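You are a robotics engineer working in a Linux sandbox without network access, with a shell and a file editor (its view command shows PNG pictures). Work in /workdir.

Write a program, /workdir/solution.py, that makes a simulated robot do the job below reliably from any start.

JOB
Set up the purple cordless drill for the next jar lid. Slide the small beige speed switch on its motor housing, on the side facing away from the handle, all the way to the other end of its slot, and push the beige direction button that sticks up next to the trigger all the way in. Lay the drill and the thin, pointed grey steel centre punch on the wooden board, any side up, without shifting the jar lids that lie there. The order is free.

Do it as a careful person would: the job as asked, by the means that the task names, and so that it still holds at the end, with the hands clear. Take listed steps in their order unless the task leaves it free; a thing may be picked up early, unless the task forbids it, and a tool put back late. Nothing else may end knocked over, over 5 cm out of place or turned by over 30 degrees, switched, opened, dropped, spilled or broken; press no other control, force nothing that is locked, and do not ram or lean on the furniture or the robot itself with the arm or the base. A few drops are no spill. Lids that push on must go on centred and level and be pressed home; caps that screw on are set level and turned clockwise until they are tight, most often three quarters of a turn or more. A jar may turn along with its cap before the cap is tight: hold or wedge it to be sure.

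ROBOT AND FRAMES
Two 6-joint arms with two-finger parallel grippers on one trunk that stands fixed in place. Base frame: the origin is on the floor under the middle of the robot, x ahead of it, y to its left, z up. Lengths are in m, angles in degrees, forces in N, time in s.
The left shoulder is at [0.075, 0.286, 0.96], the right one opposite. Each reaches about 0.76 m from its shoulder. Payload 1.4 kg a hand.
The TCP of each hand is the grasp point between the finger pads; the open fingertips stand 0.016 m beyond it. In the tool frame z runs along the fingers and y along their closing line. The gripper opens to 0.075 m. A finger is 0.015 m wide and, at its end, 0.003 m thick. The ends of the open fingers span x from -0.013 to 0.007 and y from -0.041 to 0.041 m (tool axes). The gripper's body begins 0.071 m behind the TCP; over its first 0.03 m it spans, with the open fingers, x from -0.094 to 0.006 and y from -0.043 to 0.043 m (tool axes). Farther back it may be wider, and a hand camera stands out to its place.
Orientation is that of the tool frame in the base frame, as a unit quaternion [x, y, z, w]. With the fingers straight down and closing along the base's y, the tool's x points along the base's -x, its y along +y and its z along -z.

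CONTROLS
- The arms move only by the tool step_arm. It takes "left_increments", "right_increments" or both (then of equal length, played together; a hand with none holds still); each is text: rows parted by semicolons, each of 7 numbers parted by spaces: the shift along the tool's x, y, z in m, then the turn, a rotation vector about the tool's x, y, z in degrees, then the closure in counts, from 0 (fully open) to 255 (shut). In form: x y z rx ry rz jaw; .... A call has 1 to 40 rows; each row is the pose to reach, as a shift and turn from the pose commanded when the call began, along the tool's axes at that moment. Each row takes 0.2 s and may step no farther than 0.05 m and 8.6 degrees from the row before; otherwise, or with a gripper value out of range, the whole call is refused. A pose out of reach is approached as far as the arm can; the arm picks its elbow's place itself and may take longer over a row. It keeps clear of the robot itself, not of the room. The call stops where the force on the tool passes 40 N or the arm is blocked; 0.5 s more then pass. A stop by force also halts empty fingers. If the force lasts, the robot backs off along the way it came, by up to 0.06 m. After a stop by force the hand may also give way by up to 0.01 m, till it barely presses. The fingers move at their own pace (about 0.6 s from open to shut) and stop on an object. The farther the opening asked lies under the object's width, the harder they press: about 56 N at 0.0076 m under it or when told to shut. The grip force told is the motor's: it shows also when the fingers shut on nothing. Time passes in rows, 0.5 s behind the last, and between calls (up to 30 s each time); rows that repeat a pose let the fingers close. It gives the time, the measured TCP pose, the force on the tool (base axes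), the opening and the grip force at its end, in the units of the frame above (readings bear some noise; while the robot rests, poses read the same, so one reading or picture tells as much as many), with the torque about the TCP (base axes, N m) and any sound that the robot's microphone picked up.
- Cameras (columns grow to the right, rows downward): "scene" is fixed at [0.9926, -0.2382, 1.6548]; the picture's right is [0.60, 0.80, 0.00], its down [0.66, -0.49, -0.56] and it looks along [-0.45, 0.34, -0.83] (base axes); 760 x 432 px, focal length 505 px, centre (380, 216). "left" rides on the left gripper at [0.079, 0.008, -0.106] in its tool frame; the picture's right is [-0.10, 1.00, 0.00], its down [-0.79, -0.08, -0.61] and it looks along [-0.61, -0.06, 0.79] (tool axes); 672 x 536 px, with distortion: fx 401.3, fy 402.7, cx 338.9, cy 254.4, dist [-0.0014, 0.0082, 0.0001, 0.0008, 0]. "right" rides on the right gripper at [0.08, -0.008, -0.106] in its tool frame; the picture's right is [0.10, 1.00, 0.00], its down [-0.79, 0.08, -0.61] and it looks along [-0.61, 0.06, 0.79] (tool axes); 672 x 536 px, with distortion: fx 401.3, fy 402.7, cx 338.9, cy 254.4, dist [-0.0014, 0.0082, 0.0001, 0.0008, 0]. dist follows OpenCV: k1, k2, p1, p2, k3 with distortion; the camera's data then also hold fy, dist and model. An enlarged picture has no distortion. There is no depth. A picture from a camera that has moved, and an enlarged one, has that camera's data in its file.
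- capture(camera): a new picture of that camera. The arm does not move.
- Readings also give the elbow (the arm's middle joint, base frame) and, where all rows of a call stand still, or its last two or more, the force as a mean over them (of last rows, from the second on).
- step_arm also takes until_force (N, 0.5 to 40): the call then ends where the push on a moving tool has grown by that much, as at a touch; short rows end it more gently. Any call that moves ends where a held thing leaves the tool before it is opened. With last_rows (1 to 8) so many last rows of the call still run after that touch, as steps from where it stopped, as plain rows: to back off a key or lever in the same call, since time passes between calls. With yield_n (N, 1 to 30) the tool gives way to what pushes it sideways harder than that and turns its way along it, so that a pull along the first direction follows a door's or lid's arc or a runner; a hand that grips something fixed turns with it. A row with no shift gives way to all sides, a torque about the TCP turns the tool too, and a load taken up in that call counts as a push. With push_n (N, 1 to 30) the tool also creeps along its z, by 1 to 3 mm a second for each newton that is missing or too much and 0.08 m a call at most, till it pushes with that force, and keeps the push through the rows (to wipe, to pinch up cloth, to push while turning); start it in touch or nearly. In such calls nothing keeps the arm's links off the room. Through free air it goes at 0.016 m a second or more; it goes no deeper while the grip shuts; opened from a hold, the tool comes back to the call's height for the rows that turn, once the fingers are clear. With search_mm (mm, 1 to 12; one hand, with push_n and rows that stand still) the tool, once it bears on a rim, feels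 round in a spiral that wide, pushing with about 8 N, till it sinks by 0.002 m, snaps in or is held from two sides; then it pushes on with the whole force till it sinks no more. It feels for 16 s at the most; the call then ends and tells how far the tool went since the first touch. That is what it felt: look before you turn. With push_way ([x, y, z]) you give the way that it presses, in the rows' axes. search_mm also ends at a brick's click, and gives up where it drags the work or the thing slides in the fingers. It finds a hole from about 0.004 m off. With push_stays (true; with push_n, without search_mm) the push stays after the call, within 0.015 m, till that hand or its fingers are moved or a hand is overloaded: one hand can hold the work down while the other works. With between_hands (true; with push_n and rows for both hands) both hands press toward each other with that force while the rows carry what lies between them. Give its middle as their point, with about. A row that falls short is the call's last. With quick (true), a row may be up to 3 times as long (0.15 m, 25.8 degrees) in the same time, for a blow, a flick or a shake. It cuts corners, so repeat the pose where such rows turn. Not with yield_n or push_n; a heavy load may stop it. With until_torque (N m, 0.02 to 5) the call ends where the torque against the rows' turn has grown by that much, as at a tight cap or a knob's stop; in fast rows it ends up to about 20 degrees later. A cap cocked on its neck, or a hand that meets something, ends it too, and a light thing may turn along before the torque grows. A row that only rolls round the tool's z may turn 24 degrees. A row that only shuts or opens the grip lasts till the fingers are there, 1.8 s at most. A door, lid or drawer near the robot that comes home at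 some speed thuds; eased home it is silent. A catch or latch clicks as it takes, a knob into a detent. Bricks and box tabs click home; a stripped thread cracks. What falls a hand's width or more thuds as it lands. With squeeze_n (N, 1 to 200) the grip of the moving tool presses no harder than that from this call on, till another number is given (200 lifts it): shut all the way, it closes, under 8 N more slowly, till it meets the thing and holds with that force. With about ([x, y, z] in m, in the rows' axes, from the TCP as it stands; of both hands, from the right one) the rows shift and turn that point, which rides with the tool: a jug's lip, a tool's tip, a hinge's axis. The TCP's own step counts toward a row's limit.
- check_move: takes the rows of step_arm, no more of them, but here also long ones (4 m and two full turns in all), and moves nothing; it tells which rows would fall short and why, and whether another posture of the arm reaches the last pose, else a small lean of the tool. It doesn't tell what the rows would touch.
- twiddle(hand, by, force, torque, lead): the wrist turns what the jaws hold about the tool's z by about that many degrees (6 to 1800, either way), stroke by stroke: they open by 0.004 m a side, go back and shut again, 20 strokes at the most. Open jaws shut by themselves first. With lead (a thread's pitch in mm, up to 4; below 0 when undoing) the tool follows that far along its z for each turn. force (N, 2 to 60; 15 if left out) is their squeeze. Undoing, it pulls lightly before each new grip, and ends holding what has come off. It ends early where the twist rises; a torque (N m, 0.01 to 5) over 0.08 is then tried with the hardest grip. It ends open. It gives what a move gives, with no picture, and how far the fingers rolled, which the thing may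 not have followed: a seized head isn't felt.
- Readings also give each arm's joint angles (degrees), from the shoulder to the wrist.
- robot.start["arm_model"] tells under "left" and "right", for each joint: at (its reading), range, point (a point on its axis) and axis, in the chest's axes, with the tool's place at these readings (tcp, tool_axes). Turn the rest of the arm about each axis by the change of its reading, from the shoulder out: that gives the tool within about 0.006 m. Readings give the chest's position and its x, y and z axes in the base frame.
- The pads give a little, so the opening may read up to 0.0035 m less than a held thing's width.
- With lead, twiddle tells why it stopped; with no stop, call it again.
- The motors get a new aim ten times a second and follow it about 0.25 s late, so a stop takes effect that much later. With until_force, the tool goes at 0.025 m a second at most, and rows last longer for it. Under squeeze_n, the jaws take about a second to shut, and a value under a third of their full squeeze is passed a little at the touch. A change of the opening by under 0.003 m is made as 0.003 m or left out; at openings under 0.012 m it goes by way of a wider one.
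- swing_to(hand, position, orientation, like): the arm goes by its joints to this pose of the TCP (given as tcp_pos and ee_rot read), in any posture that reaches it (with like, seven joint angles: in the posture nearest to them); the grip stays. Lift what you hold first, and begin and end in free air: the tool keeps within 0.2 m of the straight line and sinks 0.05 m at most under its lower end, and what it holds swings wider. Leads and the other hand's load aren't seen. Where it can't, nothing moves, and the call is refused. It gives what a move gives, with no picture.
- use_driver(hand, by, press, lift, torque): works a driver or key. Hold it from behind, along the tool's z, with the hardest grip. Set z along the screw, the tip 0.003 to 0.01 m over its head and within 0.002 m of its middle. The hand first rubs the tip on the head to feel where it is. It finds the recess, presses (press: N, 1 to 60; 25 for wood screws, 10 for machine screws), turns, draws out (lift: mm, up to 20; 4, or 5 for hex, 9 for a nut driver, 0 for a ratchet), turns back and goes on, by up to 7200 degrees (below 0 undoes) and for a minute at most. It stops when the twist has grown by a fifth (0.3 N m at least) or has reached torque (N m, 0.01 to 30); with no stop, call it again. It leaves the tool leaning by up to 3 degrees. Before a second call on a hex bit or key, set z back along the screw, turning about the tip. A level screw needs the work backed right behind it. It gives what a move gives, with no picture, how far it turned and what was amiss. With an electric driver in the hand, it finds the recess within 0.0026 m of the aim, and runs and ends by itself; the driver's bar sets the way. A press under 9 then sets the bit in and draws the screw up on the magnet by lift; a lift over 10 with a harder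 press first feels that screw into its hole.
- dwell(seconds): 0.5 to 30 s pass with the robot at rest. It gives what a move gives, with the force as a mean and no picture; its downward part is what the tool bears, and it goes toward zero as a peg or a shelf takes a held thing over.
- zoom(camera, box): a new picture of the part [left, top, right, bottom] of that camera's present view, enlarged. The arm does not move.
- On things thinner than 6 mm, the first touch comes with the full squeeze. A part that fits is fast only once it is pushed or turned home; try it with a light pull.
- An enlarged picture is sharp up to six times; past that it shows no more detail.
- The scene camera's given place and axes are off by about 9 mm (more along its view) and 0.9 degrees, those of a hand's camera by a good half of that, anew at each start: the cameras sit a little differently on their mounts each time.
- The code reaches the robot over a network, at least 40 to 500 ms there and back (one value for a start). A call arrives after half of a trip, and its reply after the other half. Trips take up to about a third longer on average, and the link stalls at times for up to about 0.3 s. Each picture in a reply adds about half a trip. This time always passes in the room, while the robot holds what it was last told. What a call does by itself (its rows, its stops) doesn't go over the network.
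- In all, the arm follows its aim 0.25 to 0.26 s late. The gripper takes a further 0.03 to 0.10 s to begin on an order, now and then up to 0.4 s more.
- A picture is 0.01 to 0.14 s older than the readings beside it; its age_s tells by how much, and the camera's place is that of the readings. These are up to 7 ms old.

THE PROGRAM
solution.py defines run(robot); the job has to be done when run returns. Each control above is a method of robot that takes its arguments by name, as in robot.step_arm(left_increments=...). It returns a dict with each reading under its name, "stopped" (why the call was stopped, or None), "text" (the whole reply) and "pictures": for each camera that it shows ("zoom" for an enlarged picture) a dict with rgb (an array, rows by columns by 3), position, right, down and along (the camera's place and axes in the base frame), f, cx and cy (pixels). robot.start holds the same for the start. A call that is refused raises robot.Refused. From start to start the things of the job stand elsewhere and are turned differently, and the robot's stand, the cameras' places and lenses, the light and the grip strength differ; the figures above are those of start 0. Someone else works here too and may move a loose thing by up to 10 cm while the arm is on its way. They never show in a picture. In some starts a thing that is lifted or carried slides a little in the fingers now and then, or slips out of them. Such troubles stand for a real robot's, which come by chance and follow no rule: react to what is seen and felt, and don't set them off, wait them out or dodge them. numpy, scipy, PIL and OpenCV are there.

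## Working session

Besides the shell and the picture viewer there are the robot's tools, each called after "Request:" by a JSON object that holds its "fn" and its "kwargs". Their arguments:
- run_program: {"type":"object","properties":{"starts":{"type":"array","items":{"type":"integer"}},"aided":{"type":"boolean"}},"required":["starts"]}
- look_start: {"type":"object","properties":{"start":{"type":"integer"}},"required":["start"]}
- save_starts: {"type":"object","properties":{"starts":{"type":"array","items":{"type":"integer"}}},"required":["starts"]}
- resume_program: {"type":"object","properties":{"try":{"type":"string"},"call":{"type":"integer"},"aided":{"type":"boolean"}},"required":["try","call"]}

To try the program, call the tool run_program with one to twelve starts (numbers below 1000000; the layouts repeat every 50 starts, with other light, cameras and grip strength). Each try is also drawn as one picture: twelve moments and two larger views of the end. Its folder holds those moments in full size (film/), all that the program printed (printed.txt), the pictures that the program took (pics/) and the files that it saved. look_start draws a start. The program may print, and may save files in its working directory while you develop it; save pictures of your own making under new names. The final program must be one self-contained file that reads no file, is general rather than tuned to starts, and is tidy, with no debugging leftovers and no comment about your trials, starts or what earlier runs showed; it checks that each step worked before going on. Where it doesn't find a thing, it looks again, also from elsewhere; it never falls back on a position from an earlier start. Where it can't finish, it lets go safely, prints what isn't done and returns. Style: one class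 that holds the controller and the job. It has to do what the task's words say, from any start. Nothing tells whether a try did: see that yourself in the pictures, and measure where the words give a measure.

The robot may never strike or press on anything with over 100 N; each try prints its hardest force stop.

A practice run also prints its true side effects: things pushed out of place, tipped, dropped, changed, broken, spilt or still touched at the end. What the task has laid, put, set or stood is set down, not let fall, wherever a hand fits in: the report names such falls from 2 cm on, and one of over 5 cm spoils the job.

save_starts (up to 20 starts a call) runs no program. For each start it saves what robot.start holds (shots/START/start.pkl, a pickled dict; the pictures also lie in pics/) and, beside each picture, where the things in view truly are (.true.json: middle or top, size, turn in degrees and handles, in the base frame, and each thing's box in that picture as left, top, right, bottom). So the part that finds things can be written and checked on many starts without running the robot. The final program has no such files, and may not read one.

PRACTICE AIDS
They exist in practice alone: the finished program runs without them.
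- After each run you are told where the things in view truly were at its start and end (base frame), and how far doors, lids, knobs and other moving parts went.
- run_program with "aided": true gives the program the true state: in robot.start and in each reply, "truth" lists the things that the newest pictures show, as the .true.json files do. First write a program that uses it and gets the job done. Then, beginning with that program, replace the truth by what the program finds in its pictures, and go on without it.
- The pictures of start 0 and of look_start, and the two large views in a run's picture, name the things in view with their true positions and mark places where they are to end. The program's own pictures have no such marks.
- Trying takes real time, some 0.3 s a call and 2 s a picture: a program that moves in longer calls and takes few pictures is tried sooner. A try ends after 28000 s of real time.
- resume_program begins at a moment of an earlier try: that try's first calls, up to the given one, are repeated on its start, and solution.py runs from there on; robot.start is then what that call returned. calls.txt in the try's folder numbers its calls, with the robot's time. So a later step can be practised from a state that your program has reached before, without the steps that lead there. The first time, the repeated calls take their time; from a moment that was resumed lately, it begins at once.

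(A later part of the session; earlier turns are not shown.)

```bash
cd /workdir; ls runs | tail -30; ls dev dev/src; wc -l dev/src/*
```

```text
028_start88
028_start89
028_start90
029_start87
029_start88
029_start89
029_start90
029_start91
030_start140565
030_start207960
030_start225216
030_start317412
030_start344072
030_start372402
030_start406417
030_start607855
030_start616009
030_start657524
030_start72714
030_start830620
031_start11504
031_start133403
031_start227988
031_start305991
031_start438682
031_start555308
031_start612626
031_start759573
031_start760751
031_start824769
dev:
all18.sh
audit.py
bak
base.py
build.sh
cams.pkl
e1.py
e10.py
e11.py
e2.py
e3.py
e4.py
e5.py
e6.py
e7.py
e8.py
e9.py
ed.py
faults.sh
fpar.json
kin.py
lab.py
lib.py
mk.sh
mkpunch.py
model.py
mont.py
par.json
punchset
src
t1.py
t10.py
t11.py
t12.py
t13.py
t14.py
t15.py
t16.py
t17.py
t18.py
t19.py
t2.py
t20.py
t21.py
t22.py
t23.py
t24.py
t25.py
t26.py
t27.py
t28.py
t29.py
t3.py
t30.py
t31.py
t32.py
t33.py
t34.py
t35.py
t36.py
t37.py
t38.py
t39.py
t4.py
t40.py
t41.py
t42.py
t43.py
t44.py
t45.py
t46.py
t47.py
t48.py
t49.py
t5.py
t50.py
t51.py
t52.py
t53.py
t54.py
t55.py
t56.py
t57.py
t58.py
t59.py
t6.py
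t60.py
t61.py
t62.py
t7.py
t8.py
t9.py
tab.py
tab2.py
vis.py
vw.py
z_debug.py
z_faults.py

dev/src:
a_geometry.py
b_arm.py
c_vision.py
d_things.py
e_find.py
f_plan.py
g_job.py
  111 dev/src/a_geometry.py
   98 dev/src/b_arm.py
  225 dev/src/c_vision.py
   58 dev/src/d_things.py
  282 dev/src/e_find.py
  553 dev/src/f_plan.py
  470 dev/src/g_job.py
 1797 total
```

```bash
cd /workdir; cat dev/src/a_geometry.py dev/src/b_arm.py dev/src/c_vision.py
```

```text
"""Set a cordless drill's speed switch and direction button, and lay it and a centre punch on a board.

Poses are 4 x 4 arrays, and most functions also take whole stacks of them. Lengths are in m and
angles in degrees; only the shapes of things are written in mm.
"""
import copy
import re
from contextlib import suppress
from types import SimpleNamespace

import cv2
import numpy as np
from scipy import ndimage
from scipy.spatial import ConvexHull
from scipy.spatial.transform import Rotation

# ---------------------------------------------------------------------------------------- geometry

X, Y, Z = 0, 1, 2
UP = np.array([0.0, 0.0, 1.0])
FINGERS_DOWN = np.diag([-1.0, 1.0, -1.0, 1.0])


def identity(shape=()):
    return np.broadcast_to(np.eye(4), shape + (4, 4)).copy()


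def shift(x=0.0, y=0.0, z=0.0):
    offset = np.stack(np.broadcast_arrays(x, y, z), -1)
    pose = identity(offset.shape[:-1])
    pose[..., :3, 3] = offset
    return pose


def turn(axis, degrees):
    """A turn about X, Y or Z."""
    angle = np.radians(degrees)
    pose = identity(np.shape(angle))
    i, j = (axis + 1) % 3, (axis + 2) % 3
    pose[..., i, i] = pose[..., j, j] = np.cos(angle)
    pose[..., j, i], pose[..., i, j] = np.sin(angle), -np.sin(angle)
    return pose


def make_pose(position, rotation):
    pose = shift(*position)
    pose[:3, :3] = rotation.as_matrix()
    return pose


def flat(x, y, z, yaw):
    """A level pose."""
    return shift(x, y, z) @ turn(Z, yaw)


def pointing(heading, tilt, side=0.0):
    """The tool with its fingers leaning by tilt toward heading, and by side across it."""
    return turn(Z, heading) @ turn(X, side) @ turn(Y, -np.asarray(tilt)) @ FINGERS_DOWN


def inverse(pose):
    return np.linalg.inv(pose)


def spot(pose):
    return pose[..., :3, 3]


def yaw_of(pose):
    return np.degrees(np.arctan2(pose[..., 1, 0], pose[..., 0, 0]))


def is_level(pose):
    return pose[2, 2] > 0.99


def spin_of(pose):
    """The pose's rotation vector, in radians."""
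    return Rotation.from_matrix(pose[..., :3, :3]).as_rotvec()


def apply(pose, points):
    """Points that are given in a pose's frame, in the frame around it."""
    points = np.asarray(points, float)
    if points.ndim == 1:
        return pose[..., :3, :3] @ points + spot(pose)
    return points @ np.swapaxes(pose[..., :3, :3], -1, -2) + spot(pose)[..., None, :]


def length(vectors):
    return np.linalg.norm(vectors, axis=-1)


def unit(vectors):
    return vectors / np.maximum(length(vectors), 1e-12)[..., None]


def between(start, end, shares):
    """Poses on the straight way from start to end."""
    shares = np.asarray(shares, float)[:, None]
    spin = Rotation.from_rotvec(shares * spin_of(inverse(start) @ end))
    poses = shift(*(spot(start) + shares * (spot(end) - spot(start))).T)
    poses[:, :3, :3] = start[:3, :3] @ spin.as_matrix()
    return poses


def combinations(*values):
    """Every combination of the given values, as one flat array for each."""
    return [grid.ravel() for grid in np.meshgrid(*values, indexing="ij")]


# ------------------------------------------------------------------------------------------- robot

HANDS = ("left", "right")
OTHER = {"left": "right", "right": "left"}
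OUTWARD = {"left": 1.0, "right": -1.0}
SHOULDER, UPPER_ARM, FOREARM, WRIST, FOREARM_CRANK = 0.02, 0.264, 0.2522, 0.074, 13.76
WRIST_TO_TCP = np.array([0.0439, 0.0, 0.1663])
JOINT_AXES = (Z, Y, Y, Y, X, Z)
JOINT_LOW = np.array([-145.0, -60.0, -90.0, -88.0, -88.0, -118.0])
JOINT_HIGH = np.array([145.0, 118.0, 161.0, 88.0, 88.0, 118.0])
JOINT_STIFFNESS = np.array([80.0, 80.0, 80.0, 10.0, 10.0, 10.0])  # N m / rad
FULL_OPENING = 0.075
HAND_CAMERA = np.array([0.08, 0.0, -0.106])


def arm_base(hand):
    return np.array([0.06, 0.3 * OUTWARD[hand], 0.96])


def solve_joints(hand, tool):
    """Joint angles for tool poses, and how much farther the arm could still stretch."""
    x, y, z = np.moveaxis(apply(tool, -WRIST_TO_TCP) - arm_base(hand), -1, 0)
    heading = np.arctan2(y, x)
    axes = tool[..., :3, :3]
    ahead = np.cos(heading)[..., None] * axes[..., 0, :] + np.sin(heading)[..., None] * axes[..., 1, :]
    across = np.cos(heading)[..., None] * axes[..., 1, :] - np.sin(heading)[..., None] * axes[..., 0, :]
    pitch = np.arctan2(-axes[..., 2, 2], ahead[..., 2])
    yaw = -np.arcsin(np.clip(across[..., 2], -1, 1))
    roll = np.arctan2(across[..., 0], across[..., 1])
    out, up = np.hypot(x, y) - SHOULDER - WRIST * np.cos(pitch), z + WRIST * np.sin(pitch)
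    span = np.hypot(out, up)
    elbow = np.arccos(np.clip((span**2 - UPPER_ARM**2 - FOREARM**2) / (2 * UPPER_ARM * FOREARM), -1, 0.997))
    shoulder = np.arctan2(out, up) - np.arctan2(FOREARM * np.sin(elbow), UPPER_ARM + FOREARM * np.cos(elbow))
    wrist = pitch + np.radians(90 - FOREARM_CRANK) - shoulder - elbow
    return np.degrees(np.stack([heading, shoulder, elbow, wrist, yaw, roll], -1)), UPPER_ARM + FOREARM - span


def joint_frames(hand, joints):
    """The frames of the six joints and, last, of the tool."""
    links = (shift(*arm_base(hand)), shift(x=SHOULDER), shift(z=UPPER_ARM),
             shift(z=FOREARM) @ turn(Y, FOREARM_CRANK), shift(z=WRIST), identity())
    frames = [identity()]
    for link, axis, angle in zip(links, JOINT_AXES, np.moveaxis(joints, -1, 0)):
        frames.append(frames[-1] @ link @ turn(axis, angle))
    return frames[1:] + [frames[-1] @ shift(*WRIST_TO_TCP)]


def within_reach(hand, tools):
    """Tool poses as near to these as the joints allow; they give up their orientation rather than their place."""
    nearest = tools
    for _ in range(4):
        nearest = shift(*spot(tools - nearest).T) @ nearest
        nearest = joint_frames(hand, np.clip(solve_joints(hand, nearest)[0], JOINT_LOW + 1, JOINT_HIGH - 1))[-1]
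    return nearest


def bent(hand, tool, force, point=None):
    """The pose to command so that the soft arm, resting at tool, exerts force at point."""
    joints = solve_joints(hand, tool)[0]
    frames = joint_frames(hand, joints)
    point = spot(tool) if point is None else point
    torques = [np.sum(np.cross(point - spot(frame), force) * frame[..., :3, axis], -1)
               for frame, axis in zip(frames, JOINT_AXES)]
    yielded = joints + np.degrees(np.stack(torques, -1) / JOINT_STIFFNESS)
    return tool @ inverse(frames[-1]) @ joint_frames(hand, yielded)[-1]


def hand_balls(opening):
    """Balls (x, y, z, radius) in the tool frame that cover the hand, the two fingertips first."""
    half = 500 * opening
    finger = [(0, 1 + half, 12, 4), (2, 3 + half, -12, 5), (-25, 3 + half, -12, 5), (-6, 9 + half, -40, 12),
              (-44, 9 + half, -42, 12), (-4, 40, -74, 16), (-44, 40, -74, 16), (-84, 40, -74, 16)]
    balls = [(x, side * y, z, r) for x, y, z, r in finger for side in (-1, 1)]
    balls += [(-4, 0, -76, 14), (-84, 0, -76, 14), (-44, 0, -112, 35), (-44, 0, -166, 42),
              (15, 0, -125, 10), (50, 0, -125, 10), (85, 0, -115, 25)]
    return np.array(balls) / 1000


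def moved_balls(pose, balls):
    centres = apply(pose, balls[:, :3])
    return np.concatenate([centres, np.broadcast_to(balls[:, 3:], centres.shape[:-1] + (1,))], -1)


def arm_balls(hand, tool, opening):
    """Balls in the base frame that cover the whole arm."""
    frames = joint_frames(hand, solve_joints(hand, tool)[0])
    upper_arm = [(0, 0, UPPER_ARM * share, 0.04) for share in np.linspace(0, 1, 6)]
    forearm = [(0.055 * (share - 1), 0, FOREARM * share, 0.043) for share in np.linspace(0.1, 1, 6)]
    wrist = [(0, 0, 0.035, 0.04), (-0.06, 0, WRIST, 0.04)]
    chain = [moved_balls(frame, np.array(balls)) for frame, balls in zip(frames[1:], (upper_arm, forearm, wrist))]
    return np.concatenate(chain + [moved_balls(tool, hand_balls(opening))], -2)


def ball_gap(first, second):
    apart = length(first[..., :, None, :3] - second[..., None, :, :3])
    return (apart - first[..., :, None, 3] - second[..., None, :, 3]).min((-1, -2))


# ------------------------------------------------------------------------- fitting shapes to pictures

# A tint is (log brightness, purpleness, warmth), against the table top.
TINT_OF_LOG_RGB = np.array([[1 / 3, 1 / 3, 1 / 3], [1, -2, 1], [1, 0, -1]], np.float32)
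TINT_WEIGHTS = np.array([1.0, 1.5, 1.2])
TINTS = {"table": (0, 0, 0), "purple": (-1.0, 0.6, -0.3), "black": (-1.5, 0, 0), "grey": (-0.45, 0, 0.1),
         "beige": (-0.2, -0.2, 0.6), "wood": (-0.8, -0.1, 1.0), "steel": (-1.0, 0, 0), "unknown": (np.nan,) * 3}


def solid(tint, points):
    """A convex part of a thing, from its corners in mm."""
    hull = ConvexHull(np.asarray(points, float) / 1000)
    face, corner = np.nonzero(hull.neighbors > np.arange(len(hull.neighbors))[:, None])
    ends = np.c_[hull.simplices[face, (corner + 1) % 3], hull.simplices[face, (corner + 2) % 3]]
    return SimpleNamespace(tint=tint, corners=hull.points[hull.vertices], faces=hull.equations,
                           planes=np.unique(hull.equations.round(6), axis=0), edges=hull.points[ends],
                           edge_faces=np.c_[face, hull.neighbors[face, corner]])


def moved_parts(pose, parts):
    return [solid(part.tint, 1000 * apply(pose, part.corners)) for part in parts]


def block(x, y, z, rounding=0.0):
    """The corners of a box with rounded edges, from its ranges along the axes."""
    bevels = np.c_[tuple(combinations((0, 1), (0, 1), (0, 1)))][1:]
    signs = 2 * np.c_[tuple(combinations((0, 1), (0, 1), (0, 1)))] - 1
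    corners = np.c_[tuple(combinations(x, y, z))]
    return (corners[:, None] + rounding * signs[:, None] * (unit(bevels) - 1)).reshape(-1, 3)


def lathe(profile, y=0.0, sides=24):
    """A body turned about a line along x, from (x, radius) pairs."""
    angles = np.arange(sides) * 2 * np.pi / sides
    return [(x, y + radius * np.cos(a), radius * np.sin(a)) for x, radius in profile for a in angles]


def loft(sections):
    """A body along y, from oval sections (y, rear x, front x, half height)."""
    angles = np.arange(20) * np.pi / 10
    return [((rear + front + (front - rear) * np.cos(a)) / 2, y, half * np.sin(a))
            for y, rear, front, half in sections for a in angles]


def outline(part, eye, step):
    """Evenly spaced points on a part's outline as seen from eye, and their outward normals."""
    facing = part.faces[:, :3] @ eye + part.faces[:, 3] > 0
    start, end = part.edges[facing[part.edge_faces[:, 0]] != facing[part.edge_faces[:, 1]]].swapaxes(0, 1)
    lengths = length(end - start)
    along = np.arange(step / 2, lengths.sum(), step)
    edge = np.minimum(np.searchsorted(np.cumsum(lengths), along), len(lengths) - 1)
    points = end[edge] + (start - end)[edge] * ((np.cumsum(lengths)[edge] - along) / lengths[edge])[:, None]
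    normals = unit(np.cross((end - start)[edge], points - eye))
    return points, normals * np.sign(np.sum(normals * (points - part.corners.mean(0)), 1))[:, None]


def entry(part, eye, points):
    """At which share of the way from eye to each point the ray enters the part; inf if it misses."""
    slopes = (points - eye) @ part.planes[:, :3].T
    shares = -(part.planes[:, :3] @ eye + part.planes[:, 3]) / np.where(np.abs(slopes) < 1e-12, 1e-12, slopes)
    enters = np.where(slopes < 0, shares, -np.inf).max(1)
    return np.where(enters < np.where(slopes >= 0, shares, np.inf).min(1), enters, np.inf)


def contour(view, parts, pose, step, ground):
    """The visible edges of a thing: points, normals, the change of tint across them, and their part."""
    eye = apply(inverse(pose), view.eye)
    outlines = [outline(part, eye, step) for part in parts]
    points, normals = (np.vstack(side) for side in zip(*outlines))
    owner = np.repeat(np.arange(len(parts)), [len(found) for found, _ in outlines])
    inside = np.array([entry(part, eye, points - 0.0005 * normals) for part in parts])
    outside = np.array([entry(part, eye, points + 0.0005 * normals) for part in parts])
    tints = np.array([TINTS[part.tint] for part in parts])
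    beyond = np.where(np.isfinite(outside.min(0))[:, None], tints[outside.argmin(0)], TINTS[ground])
    change = (beyond - tints[owner]) * TINT_WEIGHTS
    keep = (inside.argmin(0) == owner) & np.isfinite(inside.min(0)) & (length(change) > 0.2)
    keep &= (outside.min(0) - 1) * length(points - eye) > -0.004
    return apply(pose, points[keep]), normals[keep] @ pose[:3, :3].T, unit(change[keep]) * TINT_WEIGHTS, owner[keep]


def make_view(picture, correction):
    """A picture with its camera, which is moved by correction from where it is said to be."""
    axes = Rotation.from_matrix(np.array([picture["right"], picture["down"], picture["along"]], float).T)
    camera = correction @ make_pose(picture["position"], axes)
    return SimpleNamespace(rgb=picture["rgb"], eye=spot(camera), axes=camera[:3, :3], lens=picture.get("dist"),
                           focal=np.array([picture["f"], picture.get("fy", picture["f"])]),
                           centre=np.array([picture["cx"], picture["cy"]]) - 0.5,
                           hidden=np.zeros(picture["rgb"].shape[:2], np.uint8), blurs={})


def project(view, points):
    """The pixels at which points are seen."""
    local = (points - view.eye) @ view.axes
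    plane = local[..., :2] / np.maximum(local[..., 2:], 1e-3)
    if view.lens is not None:
        k1, k2, p1, p2, k3 = view.lens
        x, y = plane[..., 0], plane[..., 1]
        r = np.minimum(x * x + y * y, 2)
        radial = 1 + r * (k1 + r * (k2 + r * k3))
        plane = np.stack([x * radial + 2 * p1 * x * y + p2 * (r + 2 * x * x),
                          y * radial + 2 * p2 * x * y + p1 * (r + 2 * y * y)], -1)
    return np.clip(plane * view.focal + view.centre, -2e4, 2e4)


def on_level(eye, points, height):
    """Where the rays from eye through points meet a level plane."""
    return eye + (points - eye) * (height - eye[..., 2:]) / np.minimum((points - eye)[..., 2:], -1e-3)


def pixel_size(view, point):
    return length(point - view.eye) / view.focal[0]


def hide_parts(view, parts, pose, margin):
    """Mark what a thing covers as hidden, with a margin in pixels."""
    for part in parts:
        hull = cv2.convexHull(project(view, apply(pose, part.corners)).astype(np.int32))
        cv2.fillConvexPoly(view.hidden, hull, 1)
        cv2.polylines(view.hidden, [hull], True, 1, 2 * margin + 1)


def hide_balls(view, balls):
    for ball, pixel in zip(balls, project(view, balls[:, :3])):
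        depth = (ball[:3] - view.eye) @ view.axes[:, 2]
        if depth > 0.5 * length(ball[:3] - view.eye):
            radius = (ball[3] + 0.012) * view.focal[0] * length(ball[:3] - view.eye) / depth**2
            cv2.circle(view.hidden, tuple(pixel.astype(int).tolist()), int(radius), 1, -1)


def in_sight(view, pixels):
    column, row = np.moveaxis(np.round(pixels).astype(int), -1, 0)
    height, width = view.hidden.shape
    inside = (column >= 0) & (column < width) & (row >= 0) & (row < height)
    return inside & (view.hidden[np.clip(row, 0, height - 1), np.clip(column, 0, width - 1)] == 0)


def blurred(view, blur):
    blur = max(round(2 * blur) / 2, 0.5)
    if blur not in view.blurs:
        view.blurs[blur] = cv2.GaussianBlur(view.rgb.astype(np.float32) + 14, (0, 0), blur)
    return view.blurs[blur]


def tints_at(view, pixels, blur):
    return np.log(sample(blurred(view, blur), pixels)) @ TINT_OF_LOG_RGB.T


def sample(image, pixels):
    pixels = pixels.astype(np.float32)
    return cv2.remap(image, pixels[..., 0], pixels[..., 1], cv2.INTER_LINEAR, borderMode=cv2.BORDER_REPLICATE)


def find_edges(view, points, normals, changes, span):
    """How far along its normal the best edge lies from each point, its strength, and what is in sight."""
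    pixels = project(view, points)
    across = (project(view, points + 1e-3 * normals) - pixels) * 1e3
    scale = np.median(length(across))
    pitch = max(span / 14, 0.5 / scale)
    count = max(int(span / pitch), 4)
    offsets = np.arange(-count - 1, count + 2) * pitch
    lines = pixels[:, None] + across[:, None] * offsets[:, None]
    colours = sample(blurred(view, 0.8 * pitch * scale), lines)
    level = (cv2.GaussianBlur(colours, (25, 1), 5, borderType=cv2.BORDER_REPLICATE) + colours.mean(1)[:, None]) / 2
    slopes = np.einsum("ijk,ik->ij", (colours[:, 2:] - colours[:, :-2]) / level[:, 1:-1], changes @ TINT_OF_LOG_RGB)
    offsets = offsets[1:-1]
    best = np.clip((slopes * np.exp(-0.75 * (offsets / (count * pitch))**2)).argmax(1), 1, len(offsets) - 2)
    before, top, after = (slopes[np.arange(len(points)), best + k] for k in (-1, 0, 1))
    peak = (top >= before) & (top >= after) & (top > 0)
    refined = np.where(peak, 0.5 * (before - after) / np.minimum(before - 2 * top + after, -1e-9), 0)
    seen = in_sight(view, lines[:, 0]) & in_sight(view, lines[:, -1])
    return offsets[best] + pitch * refined, np.where(peak & seen, top, 0), seen


def fit(view, parts, pose, spans, play, ground="table", step=0.002):
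    """Move a thing till its edges lie on the picture's.

    spans: how far (mm) edges are looked for in each round. play: how far the first guess may be off,
    along x, y, z (m) and about them (rad). The result's quality is the share of the edges in sight
    that were met, and seen is the share that is in sight.
    """
    guess, prior = pose, np.diag(np.asarray(play, float)**-2)
    for span in np.asarray(spans) / 1000:
        points, normals, changes, _ = contour(view, parts, pose, step, ground)
        if len(points) < 10:
            return SimpleNamespace(pose=guess, quality=0.0, seen=0.0)
        offsets, strengths, seen = find_edges(view, points, normals, changes, span)
        pixel = pixel_size(view, points.mean(0))
        slopes = np.c_[normals, np.cross(points - spot(pose), normals)]
        so_far = np.r_[spot(pose) - spot(guess), spin_of(pose @ inverse(guess))]
        move = np.zeros(6)
        for share in (1.0, 0.6, 0.4, 0.3):
            spread = max(span * share, 0.8 * pixel)
            weights = np.clip(strengths / 0.15, 0, 1) * np.exp(-0.5 * ((offsets - slopes @ move) / spread)**2)
            weighted = slopes.T * weights / (3 * spread)**2
            move = np.linalg.solve(weighted @ slopes + prior, weighted @ offsets - prior @ so_far)
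        pose = make_pose(spot(pose) + move[:3], Rotation.from_rotvec(move[3:]) * Rotation.from_matrix(pose[:3, :3]))
    met = (np.abs(offsets - slopes @ move) < max(0.0005, pixel)) & (strengths > 0.05)
    return SimpleNamespace(pose=pose, quality=met.sum() / max(seen.sum(), 1), seen=seen.mean())


def best_fit(view, parts, starts, *settings):
    return max((fit(view, parts, start, *settings) for start in starts), key=lambda found: found.quality)


def search(view, parts, guesses, shifts, grain, ground="table", step=0.008):
    """Each guess, moved by the shift that gives the most contrast across its edges; the best first."""
    found = []
    for guess in guesses:
        points, normals, changes, _ = contour(view, parts, guess, step, ground)
        blur = 0.5 * grain / pixel_size(view, points.mean(0))
        pixels = project(view, points + shifts[:, None])
        across = project(view, points + 0.8 * grain * normals) - project(view, points)
        steps = tints_at(view, pixels + across, blur) - tints_at(view, pixels - across, blur)
        seen = in_sight(view, pixels)
        contrast = np.clip(np.einsum("ijk,jk->ij", steps, changes), -0.3, 0.5) * seen
        scores = contrast.sum(1) / np.maximum(seen.sum(1), 0.7 * len(points) + 1)
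        found.append((scores.max(), shift(*shifts[scores.argmax()]) @ guess))
    return [pose for _, pose in sorted(found, key=lambda item: -item[0])]


def level_shifts(radius, grain):
    steps = np.arange(-radius, radius + grain / 2, grain)
    return np.c_[tuple(combinations(steps, steps, [0.0]))]
```

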